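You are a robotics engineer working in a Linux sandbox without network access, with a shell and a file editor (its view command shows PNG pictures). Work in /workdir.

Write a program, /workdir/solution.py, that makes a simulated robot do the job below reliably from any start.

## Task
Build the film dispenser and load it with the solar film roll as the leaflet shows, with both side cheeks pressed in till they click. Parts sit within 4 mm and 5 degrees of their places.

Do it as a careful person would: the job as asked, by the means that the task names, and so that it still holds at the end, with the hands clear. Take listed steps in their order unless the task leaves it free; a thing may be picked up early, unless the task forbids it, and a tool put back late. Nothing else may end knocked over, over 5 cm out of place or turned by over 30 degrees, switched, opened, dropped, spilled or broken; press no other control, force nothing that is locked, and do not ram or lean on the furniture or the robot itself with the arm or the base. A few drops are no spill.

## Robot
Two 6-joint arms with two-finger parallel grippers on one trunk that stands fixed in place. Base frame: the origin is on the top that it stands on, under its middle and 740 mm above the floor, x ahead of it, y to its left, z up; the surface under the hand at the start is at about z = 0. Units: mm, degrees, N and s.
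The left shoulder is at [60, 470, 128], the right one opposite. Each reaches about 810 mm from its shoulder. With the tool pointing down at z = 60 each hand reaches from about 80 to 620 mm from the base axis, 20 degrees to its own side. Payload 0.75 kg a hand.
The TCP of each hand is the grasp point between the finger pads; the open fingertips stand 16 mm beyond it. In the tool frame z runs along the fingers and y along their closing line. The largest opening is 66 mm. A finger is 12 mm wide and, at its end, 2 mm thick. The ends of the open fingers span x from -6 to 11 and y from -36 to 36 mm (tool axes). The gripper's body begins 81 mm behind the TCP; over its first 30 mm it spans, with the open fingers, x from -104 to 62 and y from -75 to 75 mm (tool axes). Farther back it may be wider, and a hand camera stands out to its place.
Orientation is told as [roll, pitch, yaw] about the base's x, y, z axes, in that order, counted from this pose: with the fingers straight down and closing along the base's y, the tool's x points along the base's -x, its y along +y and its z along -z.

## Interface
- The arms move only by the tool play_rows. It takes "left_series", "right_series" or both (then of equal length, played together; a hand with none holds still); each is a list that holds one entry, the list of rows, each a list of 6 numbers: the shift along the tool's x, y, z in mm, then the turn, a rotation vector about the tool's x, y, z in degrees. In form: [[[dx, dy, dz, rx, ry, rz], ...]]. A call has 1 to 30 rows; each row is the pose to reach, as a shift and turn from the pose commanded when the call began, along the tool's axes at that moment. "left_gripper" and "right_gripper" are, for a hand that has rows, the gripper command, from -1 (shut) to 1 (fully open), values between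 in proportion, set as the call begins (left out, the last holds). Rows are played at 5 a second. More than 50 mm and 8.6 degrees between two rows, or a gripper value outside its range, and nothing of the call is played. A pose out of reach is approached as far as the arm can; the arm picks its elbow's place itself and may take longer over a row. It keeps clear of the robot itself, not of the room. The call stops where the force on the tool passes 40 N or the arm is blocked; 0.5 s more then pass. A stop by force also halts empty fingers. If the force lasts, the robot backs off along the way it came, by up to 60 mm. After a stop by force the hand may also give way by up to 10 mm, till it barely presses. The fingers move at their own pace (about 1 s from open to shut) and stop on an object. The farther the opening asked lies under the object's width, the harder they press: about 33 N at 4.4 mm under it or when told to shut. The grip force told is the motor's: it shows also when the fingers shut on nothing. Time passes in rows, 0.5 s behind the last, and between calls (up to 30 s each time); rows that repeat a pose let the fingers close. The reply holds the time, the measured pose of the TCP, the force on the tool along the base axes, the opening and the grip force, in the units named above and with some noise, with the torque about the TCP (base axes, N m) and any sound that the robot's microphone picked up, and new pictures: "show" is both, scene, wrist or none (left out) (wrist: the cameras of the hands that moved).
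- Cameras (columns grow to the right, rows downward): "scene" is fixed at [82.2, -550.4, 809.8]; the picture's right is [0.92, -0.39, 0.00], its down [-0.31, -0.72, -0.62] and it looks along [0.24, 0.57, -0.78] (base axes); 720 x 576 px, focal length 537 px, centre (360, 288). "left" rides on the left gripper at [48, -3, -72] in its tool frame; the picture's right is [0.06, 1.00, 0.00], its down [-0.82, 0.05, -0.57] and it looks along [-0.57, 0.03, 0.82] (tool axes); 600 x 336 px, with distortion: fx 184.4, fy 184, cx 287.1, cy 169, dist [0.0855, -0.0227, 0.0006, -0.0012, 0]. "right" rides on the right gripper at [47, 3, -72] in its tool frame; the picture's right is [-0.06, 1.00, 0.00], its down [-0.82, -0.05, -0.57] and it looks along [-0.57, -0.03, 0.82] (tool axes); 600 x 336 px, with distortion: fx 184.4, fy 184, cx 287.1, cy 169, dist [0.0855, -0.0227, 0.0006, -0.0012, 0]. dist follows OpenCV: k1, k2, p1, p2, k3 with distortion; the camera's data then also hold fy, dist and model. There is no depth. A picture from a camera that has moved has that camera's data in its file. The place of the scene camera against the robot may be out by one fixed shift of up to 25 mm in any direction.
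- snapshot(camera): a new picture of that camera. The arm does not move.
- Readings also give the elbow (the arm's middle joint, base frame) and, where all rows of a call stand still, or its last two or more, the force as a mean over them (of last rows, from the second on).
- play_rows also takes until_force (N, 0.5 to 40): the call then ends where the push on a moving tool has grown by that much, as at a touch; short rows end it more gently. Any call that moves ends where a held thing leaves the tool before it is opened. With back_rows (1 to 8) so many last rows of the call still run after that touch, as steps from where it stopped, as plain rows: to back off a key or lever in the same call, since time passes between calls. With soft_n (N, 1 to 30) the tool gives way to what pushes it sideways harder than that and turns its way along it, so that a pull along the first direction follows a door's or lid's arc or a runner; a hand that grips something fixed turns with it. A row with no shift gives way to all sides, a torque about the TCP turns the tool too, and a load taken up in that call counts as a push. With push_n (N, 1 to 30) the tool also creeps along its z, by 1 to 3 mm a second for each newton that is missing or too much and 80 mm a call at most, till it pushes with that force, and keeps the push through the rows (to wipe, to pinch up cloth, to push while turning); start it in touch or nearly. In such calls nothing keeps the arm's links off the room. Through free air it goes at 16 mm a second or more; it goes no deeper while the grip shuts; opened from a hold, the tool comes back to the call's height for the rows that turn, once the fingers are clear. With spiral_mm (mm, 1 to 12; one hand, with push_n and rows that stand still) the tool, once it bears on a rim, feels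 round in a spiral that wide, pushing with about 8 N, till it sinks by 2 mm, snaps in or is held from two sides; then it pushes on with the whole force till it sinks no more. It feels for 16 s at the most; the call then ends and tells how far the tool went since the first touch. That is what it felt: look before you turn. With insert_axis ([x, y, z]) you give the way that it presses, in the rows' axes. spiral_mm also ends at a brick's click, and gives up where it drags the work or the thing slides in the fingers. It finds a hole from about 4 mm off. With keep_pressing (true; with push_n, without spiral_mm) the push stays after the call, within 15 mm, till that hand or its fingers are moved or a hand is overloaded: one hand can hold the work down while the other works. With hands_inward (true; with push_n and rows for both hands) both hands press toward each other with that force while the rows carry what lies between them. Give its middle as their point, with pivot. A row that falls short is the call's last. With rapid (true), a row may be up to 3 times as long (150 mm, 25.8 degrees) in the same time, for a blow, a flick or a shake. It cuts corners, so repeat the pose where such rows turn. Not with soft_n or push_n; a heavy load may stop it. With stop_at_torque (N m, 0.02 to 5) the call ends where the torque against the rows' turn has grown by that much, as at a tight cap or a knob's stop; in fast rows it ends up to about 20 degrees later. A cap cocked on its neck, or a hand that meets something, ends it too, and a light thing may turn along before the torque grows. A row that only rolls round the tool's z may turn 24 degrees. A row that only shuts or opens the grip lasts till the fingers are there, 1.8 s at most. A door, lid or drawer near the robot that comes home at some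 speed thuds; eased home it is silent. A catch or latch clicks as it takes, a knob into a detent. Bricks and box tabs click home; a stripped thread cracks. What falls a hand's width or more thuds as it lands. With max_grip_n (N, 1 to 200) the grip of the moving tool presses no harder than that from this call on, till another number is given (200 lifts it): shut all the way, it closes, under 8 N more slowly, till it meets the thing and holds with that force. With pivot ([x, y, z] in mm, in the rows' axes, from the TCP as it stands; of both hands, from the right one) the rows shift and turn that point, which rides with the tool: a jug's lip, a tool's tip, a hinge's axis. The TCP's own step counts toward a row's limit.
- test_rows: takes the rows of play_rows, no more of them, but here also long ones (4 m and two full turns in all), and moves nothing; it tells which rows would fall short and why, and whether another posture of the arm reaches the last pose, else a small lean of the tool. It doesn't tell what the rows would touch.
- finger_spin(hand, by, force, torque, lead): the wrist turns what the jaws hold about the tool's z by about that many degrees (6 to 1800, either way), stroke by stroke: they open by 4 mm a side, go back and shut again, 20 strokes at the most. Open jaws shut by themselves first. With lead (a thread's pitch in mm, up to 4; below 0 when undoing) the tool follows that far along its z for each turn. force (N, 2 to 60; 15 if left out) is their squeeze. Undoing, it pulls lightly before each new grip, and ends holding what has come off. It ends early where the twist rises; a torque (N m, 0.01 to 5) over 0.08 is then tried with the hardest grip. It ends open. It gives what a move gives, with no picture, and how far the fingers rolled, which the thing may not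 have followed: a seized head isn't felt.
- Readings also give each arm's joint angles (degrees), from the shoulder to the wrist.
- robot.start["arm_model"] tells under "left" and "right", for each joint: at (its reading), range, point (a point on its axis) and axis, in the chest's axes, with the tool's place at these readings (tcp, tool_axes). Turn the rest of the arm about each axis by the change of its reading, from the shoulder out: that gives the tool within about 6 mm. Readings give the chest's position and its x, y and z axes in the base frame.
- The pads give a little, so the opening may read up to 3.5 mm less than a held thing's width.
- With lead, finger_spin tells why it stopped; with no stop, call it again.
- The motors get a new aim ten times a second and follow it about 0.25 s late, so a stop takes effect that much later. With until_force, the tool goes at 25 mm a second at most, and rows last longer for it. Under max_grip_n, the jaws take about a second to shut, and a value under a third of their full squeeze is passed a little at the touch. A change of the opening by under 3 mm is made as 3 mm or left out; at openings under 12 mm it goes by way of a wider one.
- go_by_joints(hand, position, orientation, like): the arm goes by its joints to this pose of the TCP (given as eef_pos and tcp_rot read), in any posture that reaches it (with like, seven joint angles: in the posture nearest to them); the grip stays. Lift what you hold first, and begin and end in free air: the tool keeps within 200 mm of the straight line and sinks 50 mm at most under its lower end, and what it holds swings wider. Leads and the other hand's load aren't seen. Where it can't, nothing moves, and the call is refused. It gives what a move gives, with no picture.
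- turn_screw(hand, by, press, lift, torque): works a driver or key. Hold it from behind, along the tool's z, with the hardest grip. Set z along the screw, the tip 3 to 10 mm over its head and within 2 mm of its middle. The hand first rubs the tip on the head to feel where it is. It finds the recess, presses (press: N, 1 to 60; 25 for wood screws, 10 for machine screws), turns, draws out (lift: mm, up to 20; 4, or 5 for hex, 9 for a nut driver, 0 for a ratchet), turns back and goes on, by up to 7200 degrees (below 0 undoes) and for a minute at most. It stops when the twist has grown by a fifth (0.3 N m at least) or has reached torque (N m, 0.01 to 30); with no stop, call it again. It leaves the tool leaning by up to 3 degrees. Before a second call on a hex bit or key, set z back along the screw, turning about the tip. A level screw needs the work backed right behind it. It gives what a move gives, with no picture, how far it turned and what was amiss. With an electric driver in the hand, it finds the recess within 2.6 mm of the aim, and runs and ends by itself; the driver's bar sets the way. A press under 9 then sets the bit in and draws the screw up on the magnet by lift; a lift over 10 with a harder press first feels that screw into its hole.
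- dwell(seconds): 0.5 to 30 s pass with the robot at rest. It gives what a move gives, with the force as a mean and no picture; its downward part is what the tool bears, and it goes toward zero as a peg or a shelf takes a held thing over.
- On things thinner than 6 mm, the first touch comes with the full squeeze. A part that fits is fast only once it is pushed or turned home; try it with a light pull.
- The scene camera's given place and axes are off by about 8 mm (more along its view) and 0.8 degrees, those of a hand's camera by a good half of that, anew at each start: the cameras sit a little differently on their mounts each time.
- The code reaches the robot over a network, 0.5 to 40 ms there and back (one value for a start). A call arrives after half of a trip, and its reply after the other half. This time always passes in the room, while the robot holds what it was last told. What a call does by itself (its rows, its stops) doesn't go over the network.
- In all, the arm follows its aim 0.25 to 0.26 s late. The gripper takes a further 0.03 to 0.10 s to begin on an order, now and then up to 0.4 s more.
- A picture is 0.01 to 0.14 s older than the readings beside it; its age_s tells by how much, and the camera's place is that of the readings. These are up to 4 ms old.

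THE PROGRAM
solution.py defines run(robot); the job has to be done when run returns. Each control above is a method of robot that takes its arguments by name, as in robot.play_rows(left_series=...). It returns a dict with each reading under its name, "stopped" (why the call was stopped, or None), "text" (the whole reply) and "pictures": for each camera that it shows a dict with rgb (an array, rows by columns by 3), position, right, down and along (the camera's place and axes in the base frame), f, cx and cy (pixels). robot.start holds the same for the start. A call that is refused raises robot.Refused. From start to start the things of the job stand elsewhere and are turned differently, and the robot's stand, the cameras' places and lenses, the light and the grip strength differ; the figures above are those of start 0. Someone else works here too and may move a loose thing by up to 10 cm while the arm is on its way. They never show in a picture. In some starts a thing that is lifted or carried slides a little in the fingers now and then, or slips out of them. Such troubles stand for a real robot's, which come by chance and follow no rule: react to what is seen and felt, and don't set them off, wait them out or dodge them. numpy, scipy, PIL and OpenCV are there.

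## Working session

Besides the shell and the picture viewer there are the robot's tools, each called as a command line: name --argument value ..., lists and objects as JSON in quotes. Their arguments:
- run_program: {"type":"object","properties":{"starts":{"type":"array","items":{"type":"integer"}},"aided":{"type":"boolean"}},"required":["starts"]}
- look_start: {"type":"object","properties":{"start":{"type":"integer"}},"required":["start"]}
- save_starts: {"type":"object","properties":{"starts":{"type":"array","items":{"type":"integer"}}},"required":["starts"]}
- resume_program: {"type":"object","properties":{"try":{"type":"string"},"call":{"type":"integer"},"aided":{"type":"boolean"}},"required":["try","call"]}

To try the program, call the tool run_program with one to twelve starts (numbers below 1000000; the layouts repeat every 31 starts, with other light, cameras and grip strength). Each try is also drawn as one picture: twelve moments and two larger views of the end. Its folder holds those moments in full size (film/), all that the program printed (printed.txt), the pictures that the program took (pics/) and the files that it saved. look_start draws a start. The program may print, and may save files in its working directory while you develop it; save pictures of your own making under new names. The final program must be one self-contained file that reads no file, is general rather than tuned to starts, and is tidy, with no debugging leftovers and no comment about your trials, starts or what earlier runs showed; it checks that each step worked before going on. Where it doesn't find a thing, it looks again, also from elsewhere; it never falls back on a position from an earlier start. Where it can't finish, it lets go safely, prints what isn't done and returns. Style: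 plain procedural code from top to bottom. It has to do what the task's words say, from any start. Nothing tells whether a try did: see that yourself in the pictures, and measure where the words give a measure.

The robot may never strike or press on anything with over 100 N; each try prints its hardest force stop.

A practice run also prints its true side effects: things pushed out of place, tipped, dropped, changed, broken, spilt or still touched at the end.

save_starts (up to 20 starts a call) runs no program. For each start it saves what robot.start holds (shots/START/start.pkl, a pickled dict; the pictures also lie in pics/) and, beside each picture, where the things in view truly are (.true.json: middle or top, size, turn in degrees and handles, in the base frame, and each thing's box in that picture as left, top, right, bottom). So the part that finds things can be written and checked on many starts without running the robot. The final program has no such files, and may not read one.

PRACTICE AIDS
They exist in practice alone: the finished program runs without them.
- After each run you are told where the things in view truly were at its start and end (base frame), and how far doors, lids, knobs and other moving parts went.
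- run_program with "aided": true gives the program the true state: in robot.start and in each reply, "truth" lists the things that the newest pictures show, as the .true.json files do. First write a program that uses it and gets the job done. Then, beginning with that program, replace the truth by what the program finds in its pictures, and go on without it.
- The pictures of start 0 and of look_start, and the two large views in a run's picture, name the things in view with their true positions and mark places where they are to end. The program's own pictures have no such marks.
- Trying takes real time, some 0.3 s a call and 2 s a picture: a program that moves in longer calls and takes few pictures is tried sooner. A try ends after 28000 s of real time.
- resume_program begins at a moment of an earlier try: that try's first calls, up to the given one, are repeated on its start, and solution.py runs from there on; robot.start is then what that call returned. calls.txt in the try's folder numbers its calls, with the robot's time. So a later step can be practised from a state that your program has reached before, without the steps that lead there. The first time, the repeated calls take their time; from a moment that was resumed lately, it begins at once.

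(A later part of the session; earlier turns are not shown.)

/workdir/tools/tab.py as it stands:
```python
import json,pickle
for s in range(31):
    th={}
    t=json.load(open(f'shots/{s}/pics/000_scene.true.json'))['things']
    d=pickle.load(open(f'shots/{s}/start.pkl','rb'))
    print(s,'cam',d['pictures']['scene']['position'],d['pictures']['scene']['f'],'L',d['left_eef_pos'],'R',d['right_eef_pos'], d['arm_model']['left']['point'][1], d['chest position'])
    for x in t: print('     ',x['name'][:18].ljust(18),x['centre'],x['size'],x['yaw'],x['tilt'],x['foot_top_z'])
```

View /workdir/view/m0.png

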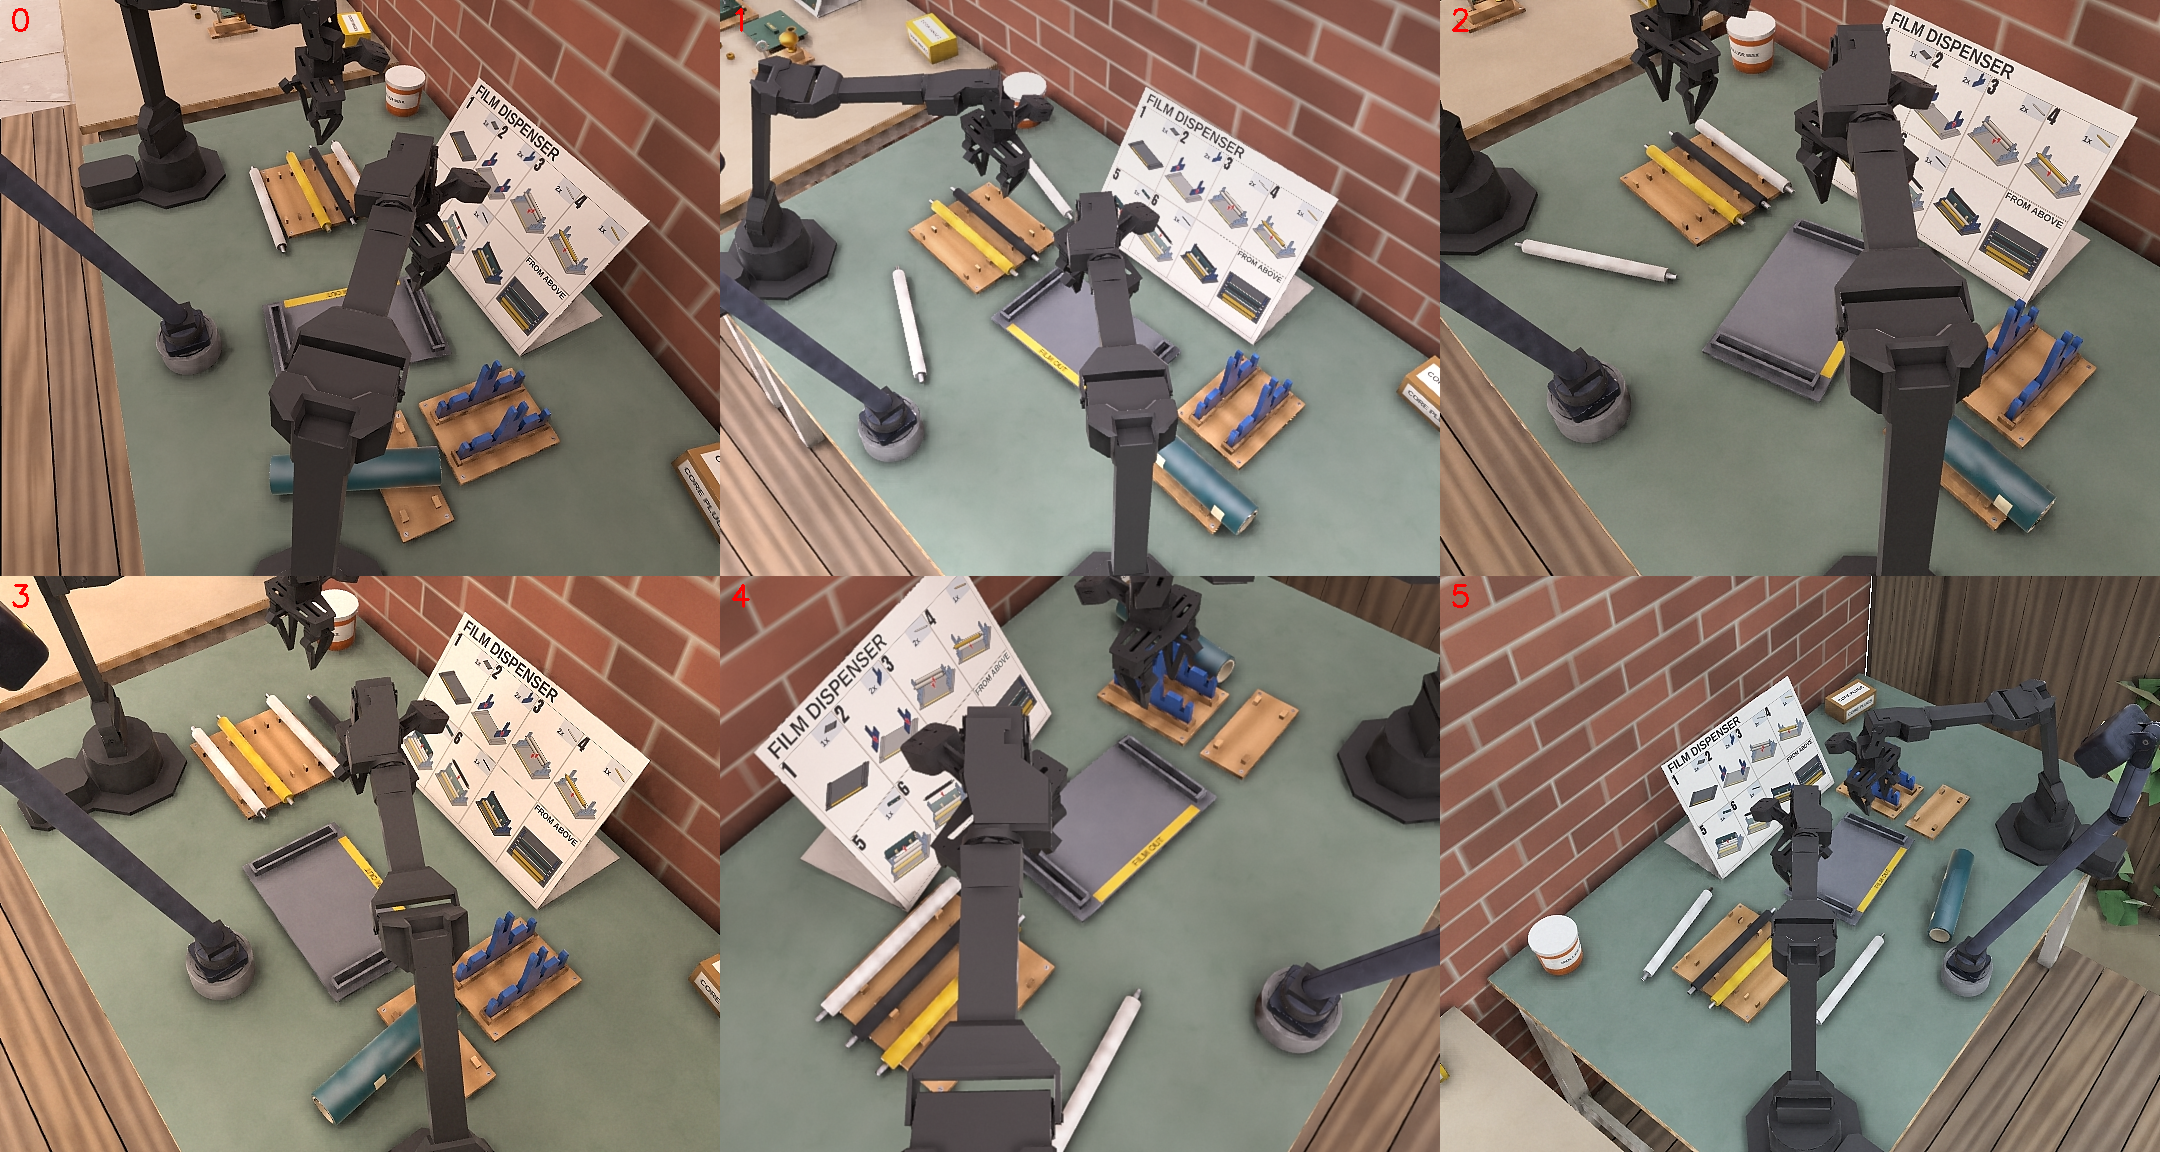

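View /workdir/view/m2.png

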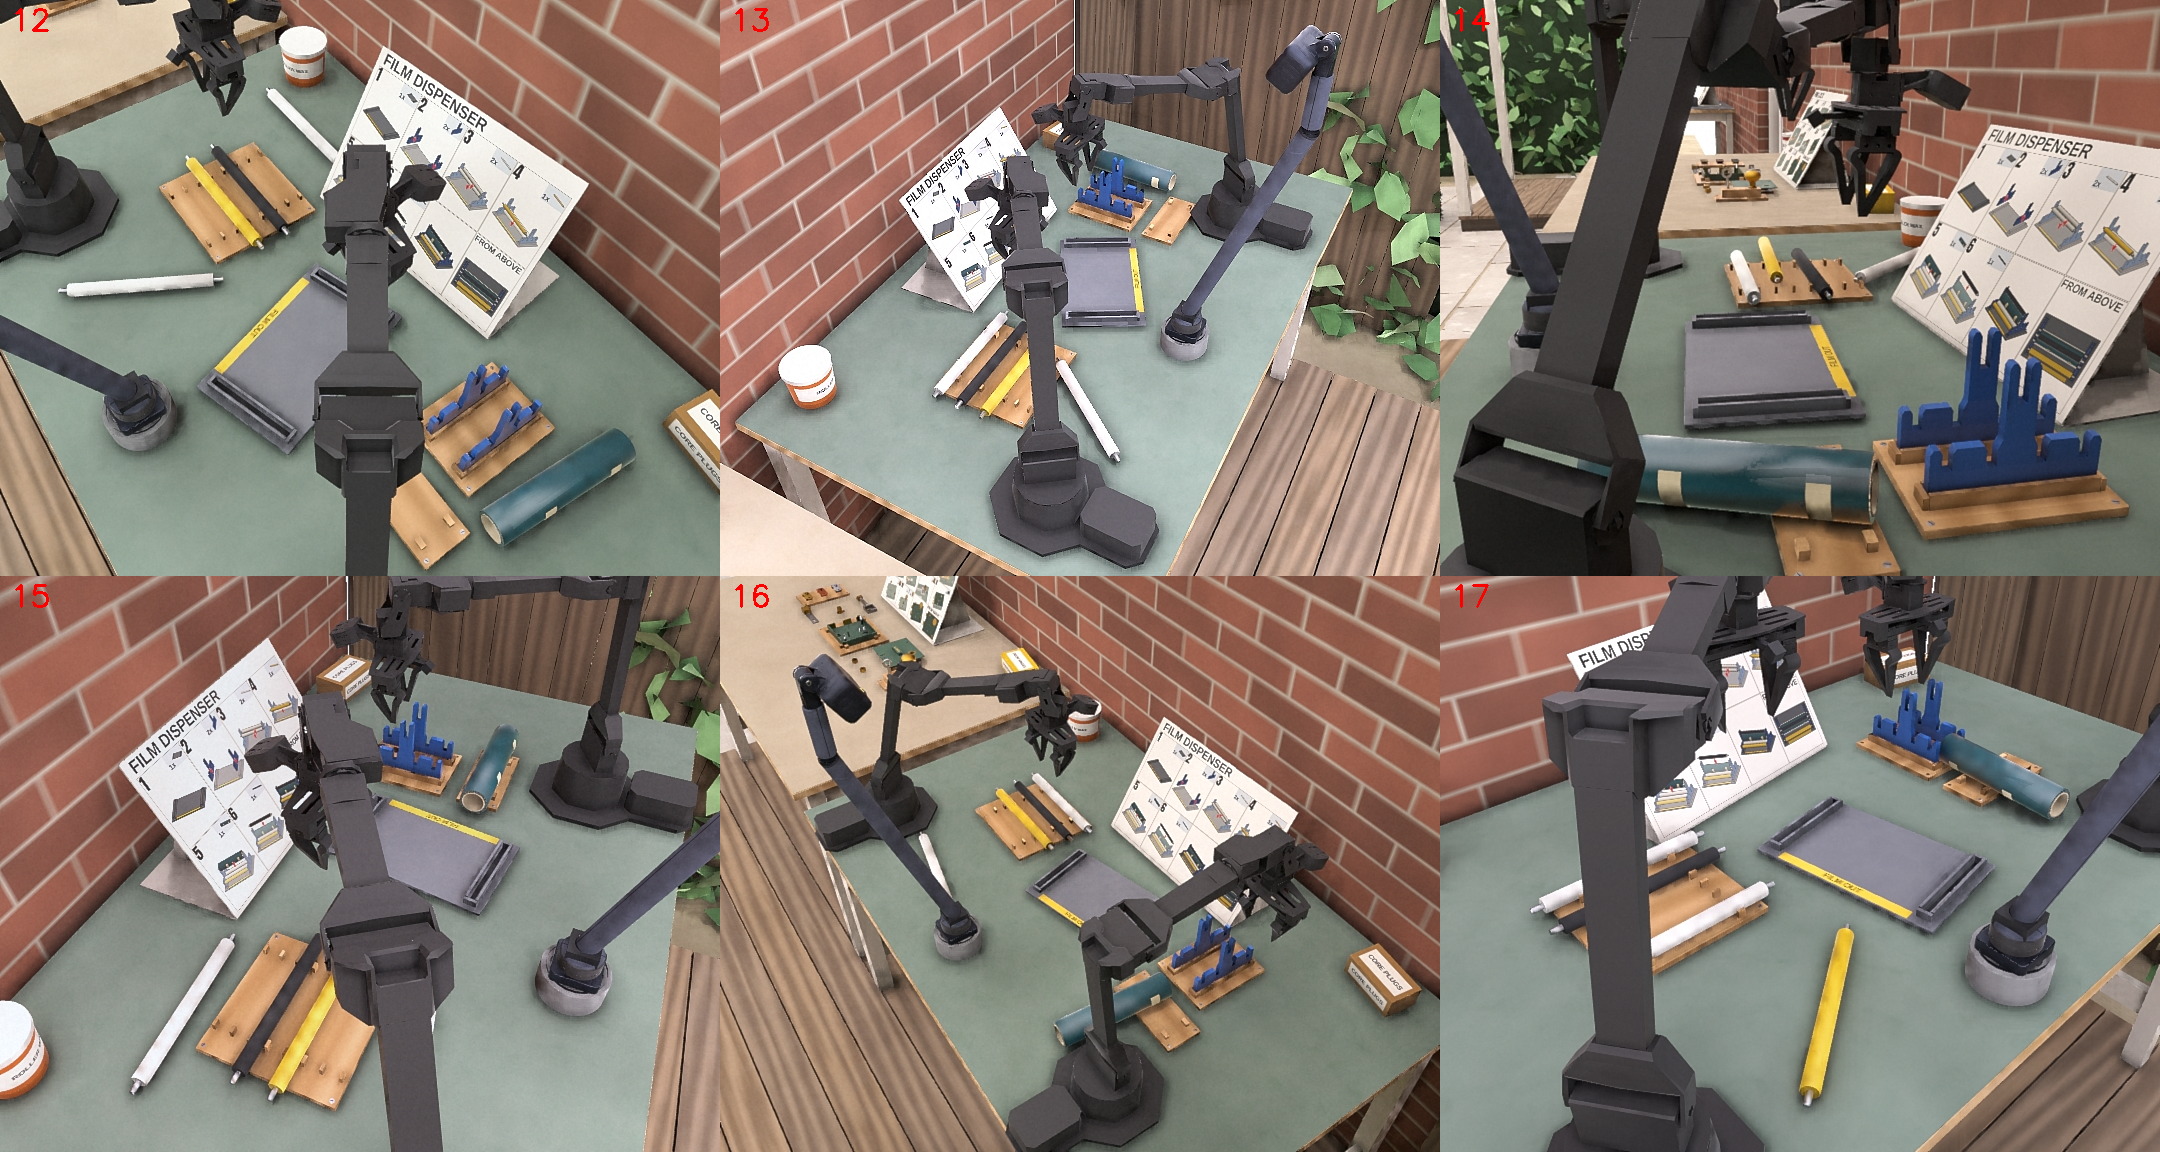

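```bash
cd /workdir; cat > tools/crop.py <<'E'
import sys,cv2
f,x0,y0,x1,y1,s=sys.argv[1],*map(int,sys.argv[2:7])
im=cv2.imread(f)[y0:y1,x0:x1]
im=cv2.resize(im,None,fx=s,fy=s,interpolation=cv2.INTER_CUBIC)
cv2.imwrite(sys.argv[7] if len(sys.argv)>7 else 'view/c.png',im)
E
ls shots/14/pics; python3 tools/crop.py shots/14/pics/000_scene.png 420 110 720 560 3
```

```text
000_left.json
000_left.png
000_left.true.json
000_right.json
000_right.png
000_right.true.json
000_scene.json
000_scene.png
000_scene.true.json
```

View /workdir/view/c.png

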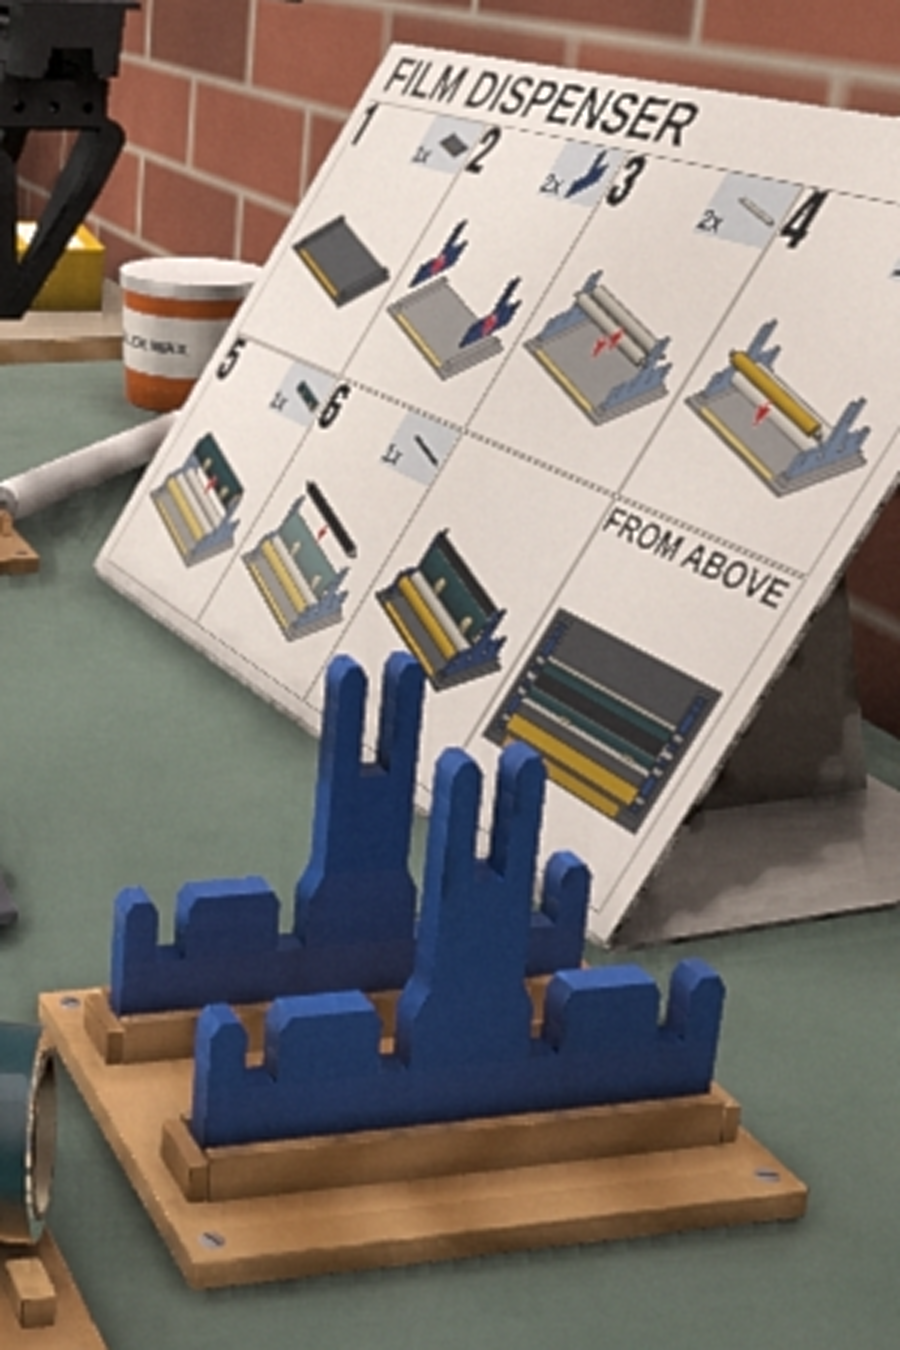

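```bash
cd /workdir
cat > tools/exlib.py <<'E'
import numpy as np, pickle, time
from scipy.spatial.transform import Rotation as Rot
R0=np.diag([-1.,1,-1])
def rpy(a): return Rot.from_euler('xyz',a,degrees=True).as_matrix()@R0
class S: pass
LOG=[]
def note(r,tag=''):
    S.r=r; LOG.append((tag,r)); return r
def pose(h): return np.array(S.r[h+'_eef_pos']), rpy(S.r[h+'_tcp_rot'])
def rows_to(h,p,R,step=40,astep=7):
    p0,Rc=pose(h)
    d=Rc.T@(np.array(p)-p0); w=Rot.from_matrix(Rc.T@R).as_rotvec(degrees=True)
    n=int(max(1,np.ceil(np.linalg.norm(d)/step),np.ceil(np.linalg.norm(w)/astep)))
    return [list(map(float,np.r_[d,w]*(i+1)/n)) for i in range(n)]
def move(h,p,R,show='none',tag='',hold=1,step=40,**kw):
    rows=rows_to(h,p,R,step)
    while len(rows)+hold>30:
        note(S.robot.play_rows(**{h+'_series':[rows[:25]]}),'part'); rows=rows_to(h,p,R,step)
    rows+= [rows[-1]]*hold
    r=note(S.robot.play_rows(**{h+'_series':[rows]},show=show,**kw),tag)
    q,Q=pose(h)
    print(tag,h,'t',r['time'],'err',np.round(q-p,1),np.round(Rot.from_matrix(Q@R.T).as_rotvec(degrees=True),1),'F',r[h+'_wrist_force'],'w',r[h+'_gripper_width'],'stop',r['stopped'])
    return r
def save(n='log.pkl'): pickle.dump(LOG,open(n,'wb'))
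E
cat tools/exlib.py > solution.py; cat >> solution.py <<'E'
def run(robot):
    S.robot=robot; note(robot.start,'start')
    try:
        move('left',[250,330,260],rpy([0,0,0]),'wrist','a')
        print(S.r['text'])
        move('right',[470,-77,170],rpy([0,-25,0]),'wrist','leaflet')
        move('right',[480,-160,120],rpy([0,-20,0]),'wrist','leaflet2')
        move('right',[480,0,120],rpy([0,-20,0]),'wrist','leaflet3')
        move('right',[380,-68,150],rpy([0,20,0]),'both','base')
        move('right',[400,-190,80],rpy([0,20,0]),'wrist','slot')
        move('right',[380,-190,50],rpy([0,0,0]),'wrist','slot')
        move('right',[380,-190,70],rpy([0,0,90]),'wrist','slot')
        move('right',[380,-160,60],rpy([0,20,90]),'wrist','slot')
        move('right',[380,-160,190],rpy([0,0,90]),'none','up')
        move('right',[455,-395,190],rpy([0,0,90]),'wrist','cheek')
        move('right',[455,-470,100],rpy([0,-20,90]),'wrist','cheek')
        move('right',[455,-470,200],rpy([0,0,0]),'wrist','cheek')
        move('right',[455,-395,170],rpy([0,0,0]),'wrist','cheek')
        move('right',[300,-380,150],rpy([0,20,0]),'wrist','roll')
        move('left',[390,250,120],rpy([0,20,0]),'wrist','rollers')
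        move('left',[390,140,70],rpy([0,20,0]),'wrist','rollers')
        move('left',[370,62,80],rpy([0,20,0]),'both','slot')
    finally:
        save()
E
```

```text
(no output)
```

run_program --starts '[1]' --aided true

```text
start 1: the program ran to its end; ended at 32 s after 18 calls; force stops 0; side effects: none; picture: runs/004_start1/film.png
truly, at the start (base frame, mm): dispenser base middle [369.0, -68.0, 12.0], turned -86.0 degrees; carrying roller middle [151.0, 168.0, 11.0], turned -116.0 degrees; guide roller middle [363.0, 250.0, 20.0], turned -90.0 degrees; brake roller middle [418.0, 250.0, 20.0], turned -90.0 degrees; carrying roller middle [581.0, 291.0, 11.0], turned -104.0 degrees; solar film roll middle [295.0, -380.0, 36.0], turned -90.0 degrees; side cheek middle [455.0, -325.0, 69.0], turned -90.0 degrees; side cheek middle [455.0, -395.0, 69.0], turned -90.0 degrees; dispenser leaflet middle [667.0, -77.0, 133.0], turned -88.0 degrees
truly, at the end (base frame, mm): dispenser base middle [369.0, -68.0, 12.0], turned -86.0 degrees; carrying roller middle [151.0, 168.0, 11.0], turned -116.0 degrees; guide roller middle [363.0, 250.0, 20.0], turned -90.0 degrees; brake roller middle [418.0, 250.0, 20.0], turned -90.0 degrees; carrying roller middle [581.0, 291.0, 11.0], turned -104.0 degrees; solar film roll middle [295.0, -380.0, 36.0], turned -90.0 degrees; side cheek middle [455.0, -325.0, 69.0], turned -90.0 degrees; side cheek middle [455.0, -395.0, 69.0], turned -90.0 degrees; dispenser leaflet middle [667.0, -77.0, 133.0], turned -88.0 degrees
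a left t 2.0 err [ 1.9 -2.6 -0.4] [-0.2 -0.1  0.1] F [3.7, -2.3, 1.8] w 65.9 stop None
time: 2.0
left_eef_pos: [251.9, 327.4, 259.6]
left_tcp_rot: [-0.2, -0.1, 0.1]
left_wrist_force: [3.7, -2.3, 1.8]
left_wrist_torque: [-0.04, -0.16, -0.04]
left_gripper_width: 65.9
left_finger_force: 0.0
left_joint angles: [36.5, -22.6, 0.0, 106.5, 0.1, 95.9, 36.6]
left_elbow: [12.1, 506.0, 428.1]
right_eef_pos: [324.1, -137.9, 211.2]
right_tcp_rot: [-0.7, 0.6, 0.3]
right_wrist_force: [-1.8, -2.1, 0.3]
right_wrist_torque: [0.1, -0.02, -0.03]
right_gripper_width: 65.9
right_finger_force: 0.1
right_joint angles: [51.5, 13.5, 0.0, 75.5, 0.1, 91.9, 51.1]
right_elbow: [140.0, -370.2, 406.1]
left joints allow a turn about the tool's z of: [210.0, -130.0]
chest position: [0.0, 0.1, 128.2]
chest axes: [[1.0, 0.0, 0.0], [0.0, 1.0, 0.0], [0.0, 0.0, 1.0]]
leaflet right t 3.7 err [-3.1  1.1  3.6] [-0.1  0.5  0.4] F [-6.4, -6.7, -1.3] w 65.9 stop None
leaflet2 right t 5.0 err [  3.6  -1.  -11.7] [-0.4  0.5 -0.6] F [6.3, 6.5, -0.6] w 65.9 stop None
leaflet3 right t 6.7 err [-2.  -8.9  9.7] [ 0.6 -0.8 -0.1] F [-3.2, -3.9, 0.7] w 65.9 stop None
base right t 8.6 err [  1.5   0.7 -12.5] [-0.8  0.5  0.4] F [9.9, 8.8, 0.7] w 65.9 stop None
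slot right t 10.1 err [-1.2 -0.4  1.2] [ 0.2  0.4 -0.1] F [7.6, 5.5, -1.3] w 65.9 stop None
slot right t 11.5 err [-0.2 -0.5  3.3] [ 0.2 -0.1  0. ] F [5.2, 5.6, -1.7] w 65.9 stop None
slot right t 14.8 err [-0.8 -1.7 -3.2] [-0.2  0.2 -0.5] F [1.6, 0.7, -2.5] w 65.9 stop None
slot right t 16.1 err [ 0.2  0.7 11.3] [ 1.2 -1.4  0.6] F [-4.0, -5.4, 0.1] w 65.9 stop None
up right t 17.4 err [  0.4   0.6 -12.7] [-1.8  1.3 -0.3] F [1.7, 1.4, -2.9] w 65.9 stop None
cheek right t 19.5 err [ 0.6  1.2 -1.5] [ 1.4  0.1 -0.1] F [-1.8, -0.8, -3.2] w 65.9 stop None
cheek right t 20.9 err [ 4.   0.1 10.3] [ 0.3 -1.4  0.1] F [0.0, 0.2, 1.7] w 65.9 stop None
cheek right t 24.4 err [-1.1  0.6 -3.7] [0.4 0.2 0.2] F [-4.6, -0.1, -2.0] w 65.9 stop None
cheek right t 25.5 err [-0.1  0.6  2.9] [ 0.1 -0.1  0.2] F [-0.2, -0.2, 2.5] w 65.9 stop None
roll right t 27.0 err [ 0.9 -0.2 -6.6] [-0.3  0.3  0. ] F [6.0, 1.7, 0.6] w 65.9 stop None
rollers left t 29.0 err [-0.8  3.1  1.1] [ 0.1 -0.1 -0.1] F [-6.1, 3.6, -1.2] w 65.9 stop None
rollers left t 30.5 err [-0.3 -1.8 -0.1] [ 0.2 -0.2 -0.1] F [-6.2, 5.2, -0.6] w 65.9 stop None
slot left t 31.6 err [-0.1 -0.2  1.7] [ 0.1 -0.  -0.1] F [-7.3, 8.4, -1.2] w 65.9 stop None
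```

```bash
cd /workdir; ls runs/004_start1 runs/004_start1/pics; cat runs/004_start1/calls.txt | cut -c1-200 | head -5; cat > tools/grid.py <<'E'
import sys,cv2,numpy as np,os
# grid.py out cols scale rot files...
out,cols,sc,rot=sys.argv[1],int(sys.argv[2]),float(sys.argv[3]),int(sys.argv[4])
ims=[]
for f in sys.argv[5:]:
    im=cv2.imread(f)
    if rot: im=im[::-1,::-1].copy()
    im=cv2.resize(im,None,fx=sc,fy=sc,interpolation=cv2.INTER_CUBIC if sc>1 else cv2.INTER_AREA)
    cv2.putText(im,os.path.basename(f)[:-4],(5,15),0,0.5,(0,0,255),1)
    ims.append(im)
h=max(i.shape[0] for i in ims); w=max(i.shape[1] for i in ims)
ims=[np.pad(i,((0,h-i.shape[0]),(0,w-i.shape[1]),(0,0))) for i in ims]
while len(ims)%cols: ims.append(np.zeros_like(ims[0]))
cv2.imwrite(out,np.vstack([np.hstack(ims[i:i+cols]) for i in range(0,len(ims),cols)]))
E
P=runs/004_start1/pics; python3 tools/grid.py view/g.png 1 2 1 $P/00[234]_right.png
```

```text
runs/004_start1:
calls.txt
film
film.png
log.pkl
pics
printed.txt
solution.py

runs/004_start1/pics:
000_left.json
000_left.png
000_right.json
000_right.png
000_scene.json
000_scene.png
001_left.json
001_left.png
002_right.json
002_right.png
003_right.json
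003_right.png
005_right.json
005_right.png
006_right.json
006_right.png
006_scene.json
006_scene.png
007_right.json
007_right.png
008_right.json
008_right.png
009_right.json
009_right.png
011_right.json
011_right.png
013_right.json
013_right.png
014_right.json
014_right.png
016_right.json
016_right.png
017_right.json
017_right.png
018_right.json
018_right.png
020_left.json
020_left.png
021_left.json
021_left.png
022_left.json
022_left.png
022_scene.json
022_scene.png
1 2.0 s play_rows
2 3.7 s play_rows
3 5.0 s play_rows
4 6.7 s play_rows
5 8.6 s play_rows
```

View /workdir/view/g.png

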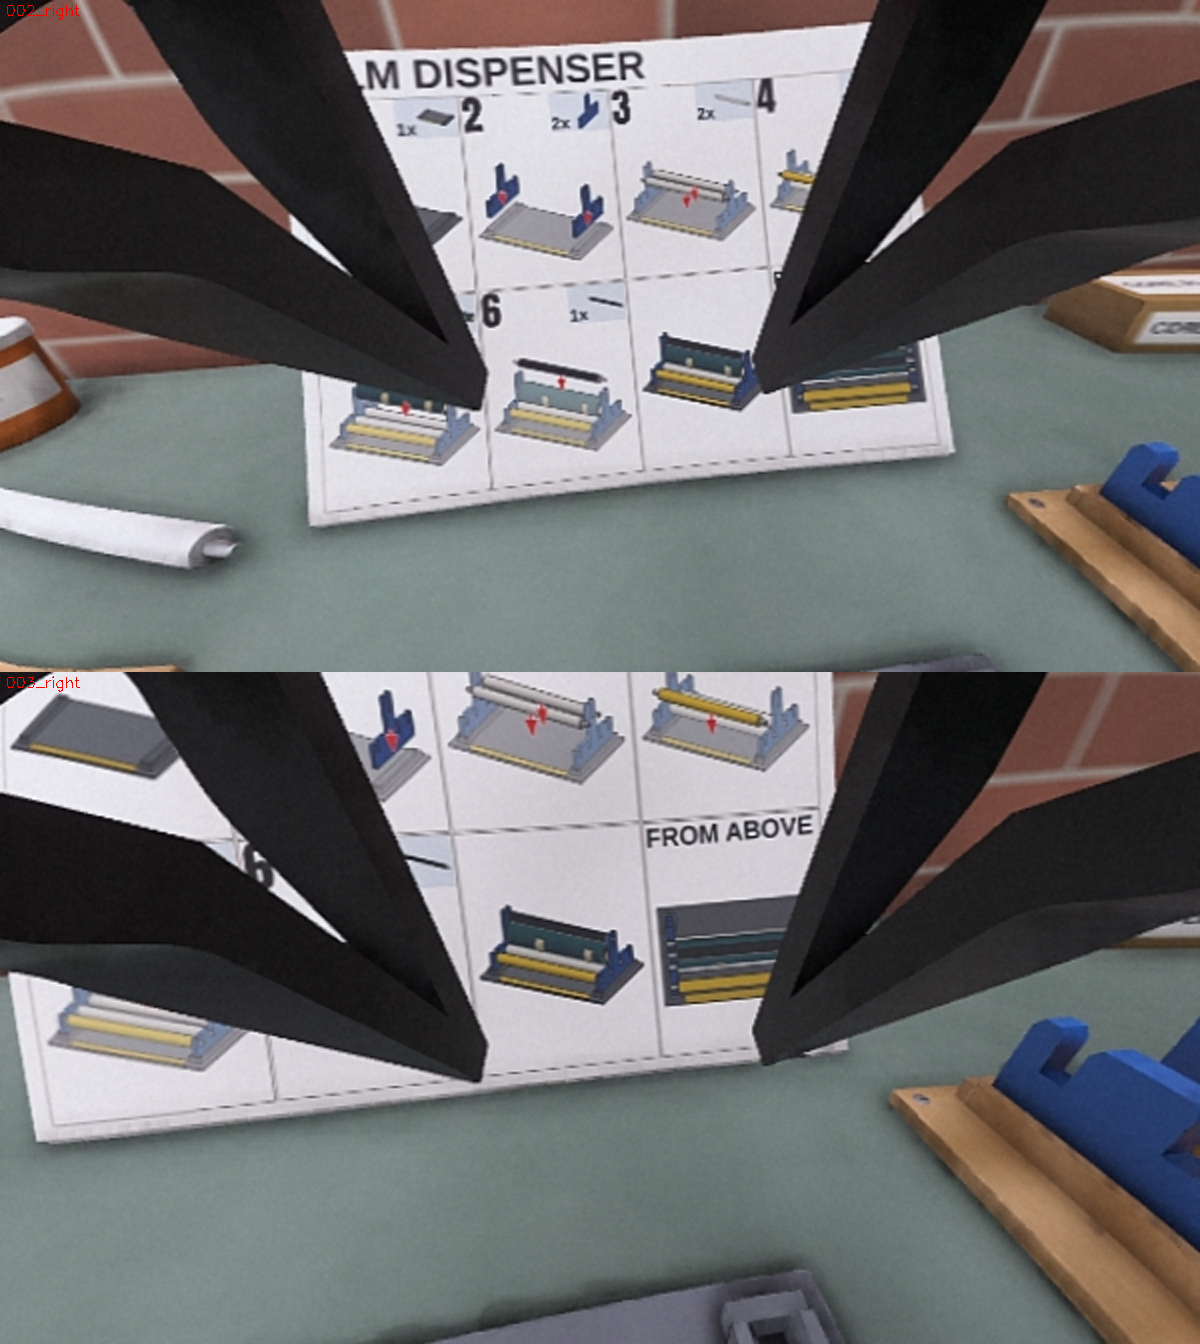

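```bash
cd /workdir; P=runs/004_start1/pics; python3 tools/grid.py view/g.png 2 1.6 1 $P/00[6789]_right.png $P/011_right.png $P/022_left.png;  python3 tools/grid.py view/g2.png 2 1.6 1 $P/01[34678]_right.png $P/021_left.png
```

```text
(no output)
```

View /workdir/view/g.png

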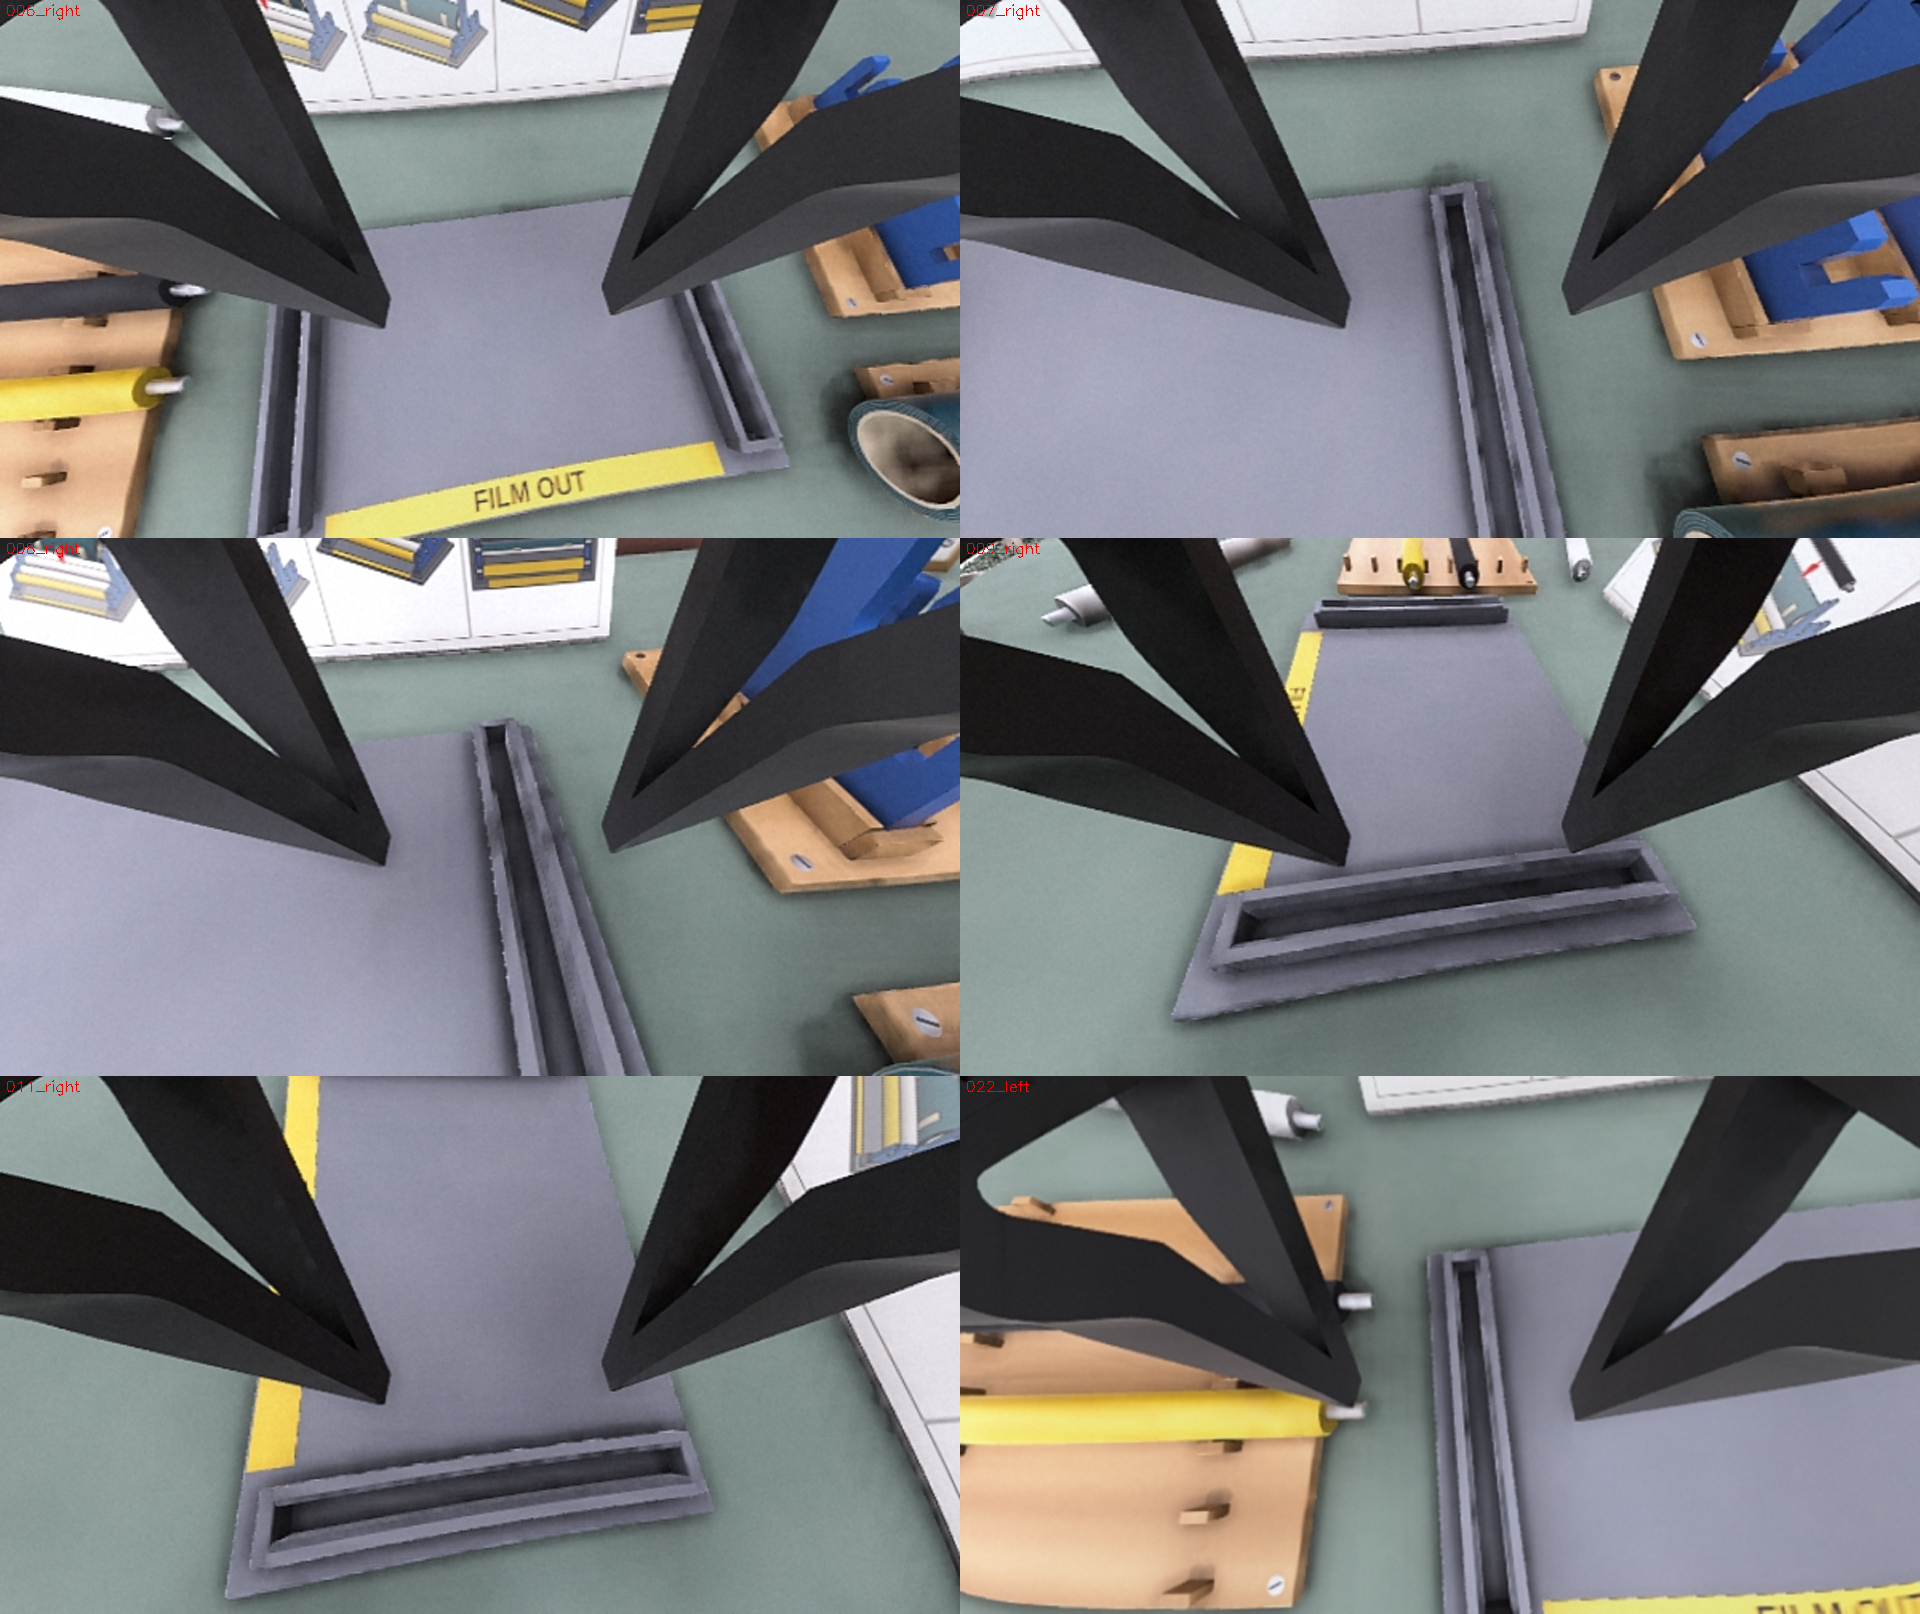

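View /workdir/view/g2.png

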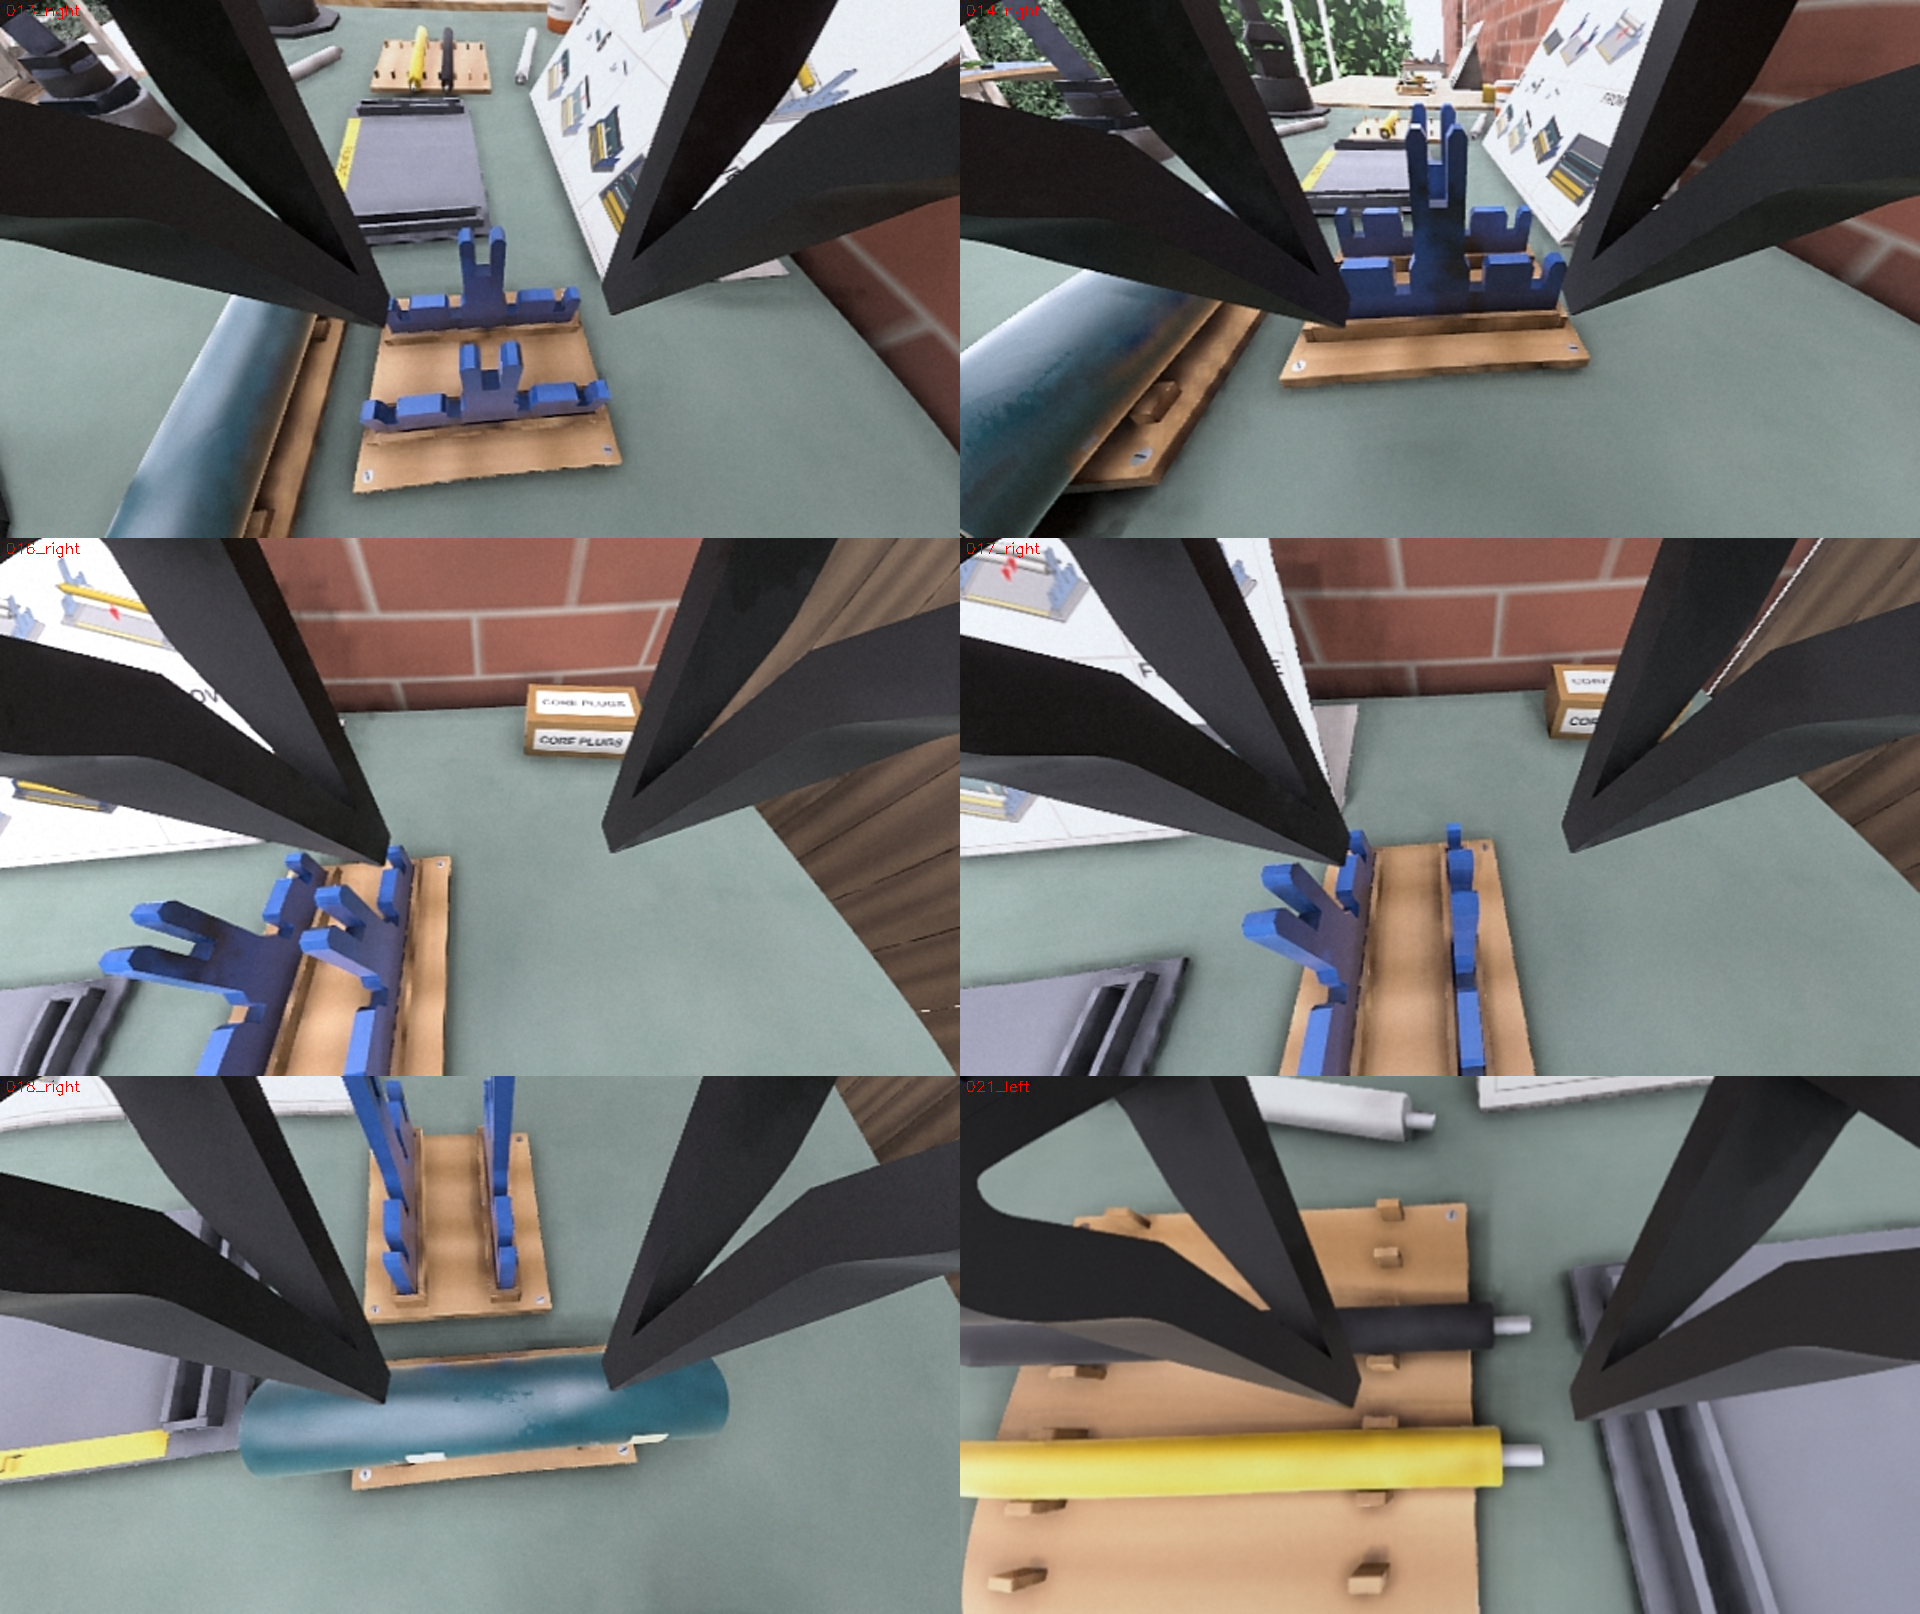

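```bash
cd /workdir; P=runs/004_start1/pics; python3 tools/crop.py $P/009_right.png 130 25 490 175 5 view/c.png; python3 tools/crop.py $P/011_right.png 140 0 480 130 5 view/c2.png; python3 -c "
import cv2,numpy as np
a=cv2.imread('view/c.png');b=cv2.imread('view/c2.png')
b=np.pad(b,((0,0),(0,a.shape[1]-b.shape[1]),(0,0)))
cv2.imwrite('view/c.png',np.clip(np.vstack([a,b])*1.4,0,255).astype('uint8'))"
```

```text
(no output)
```

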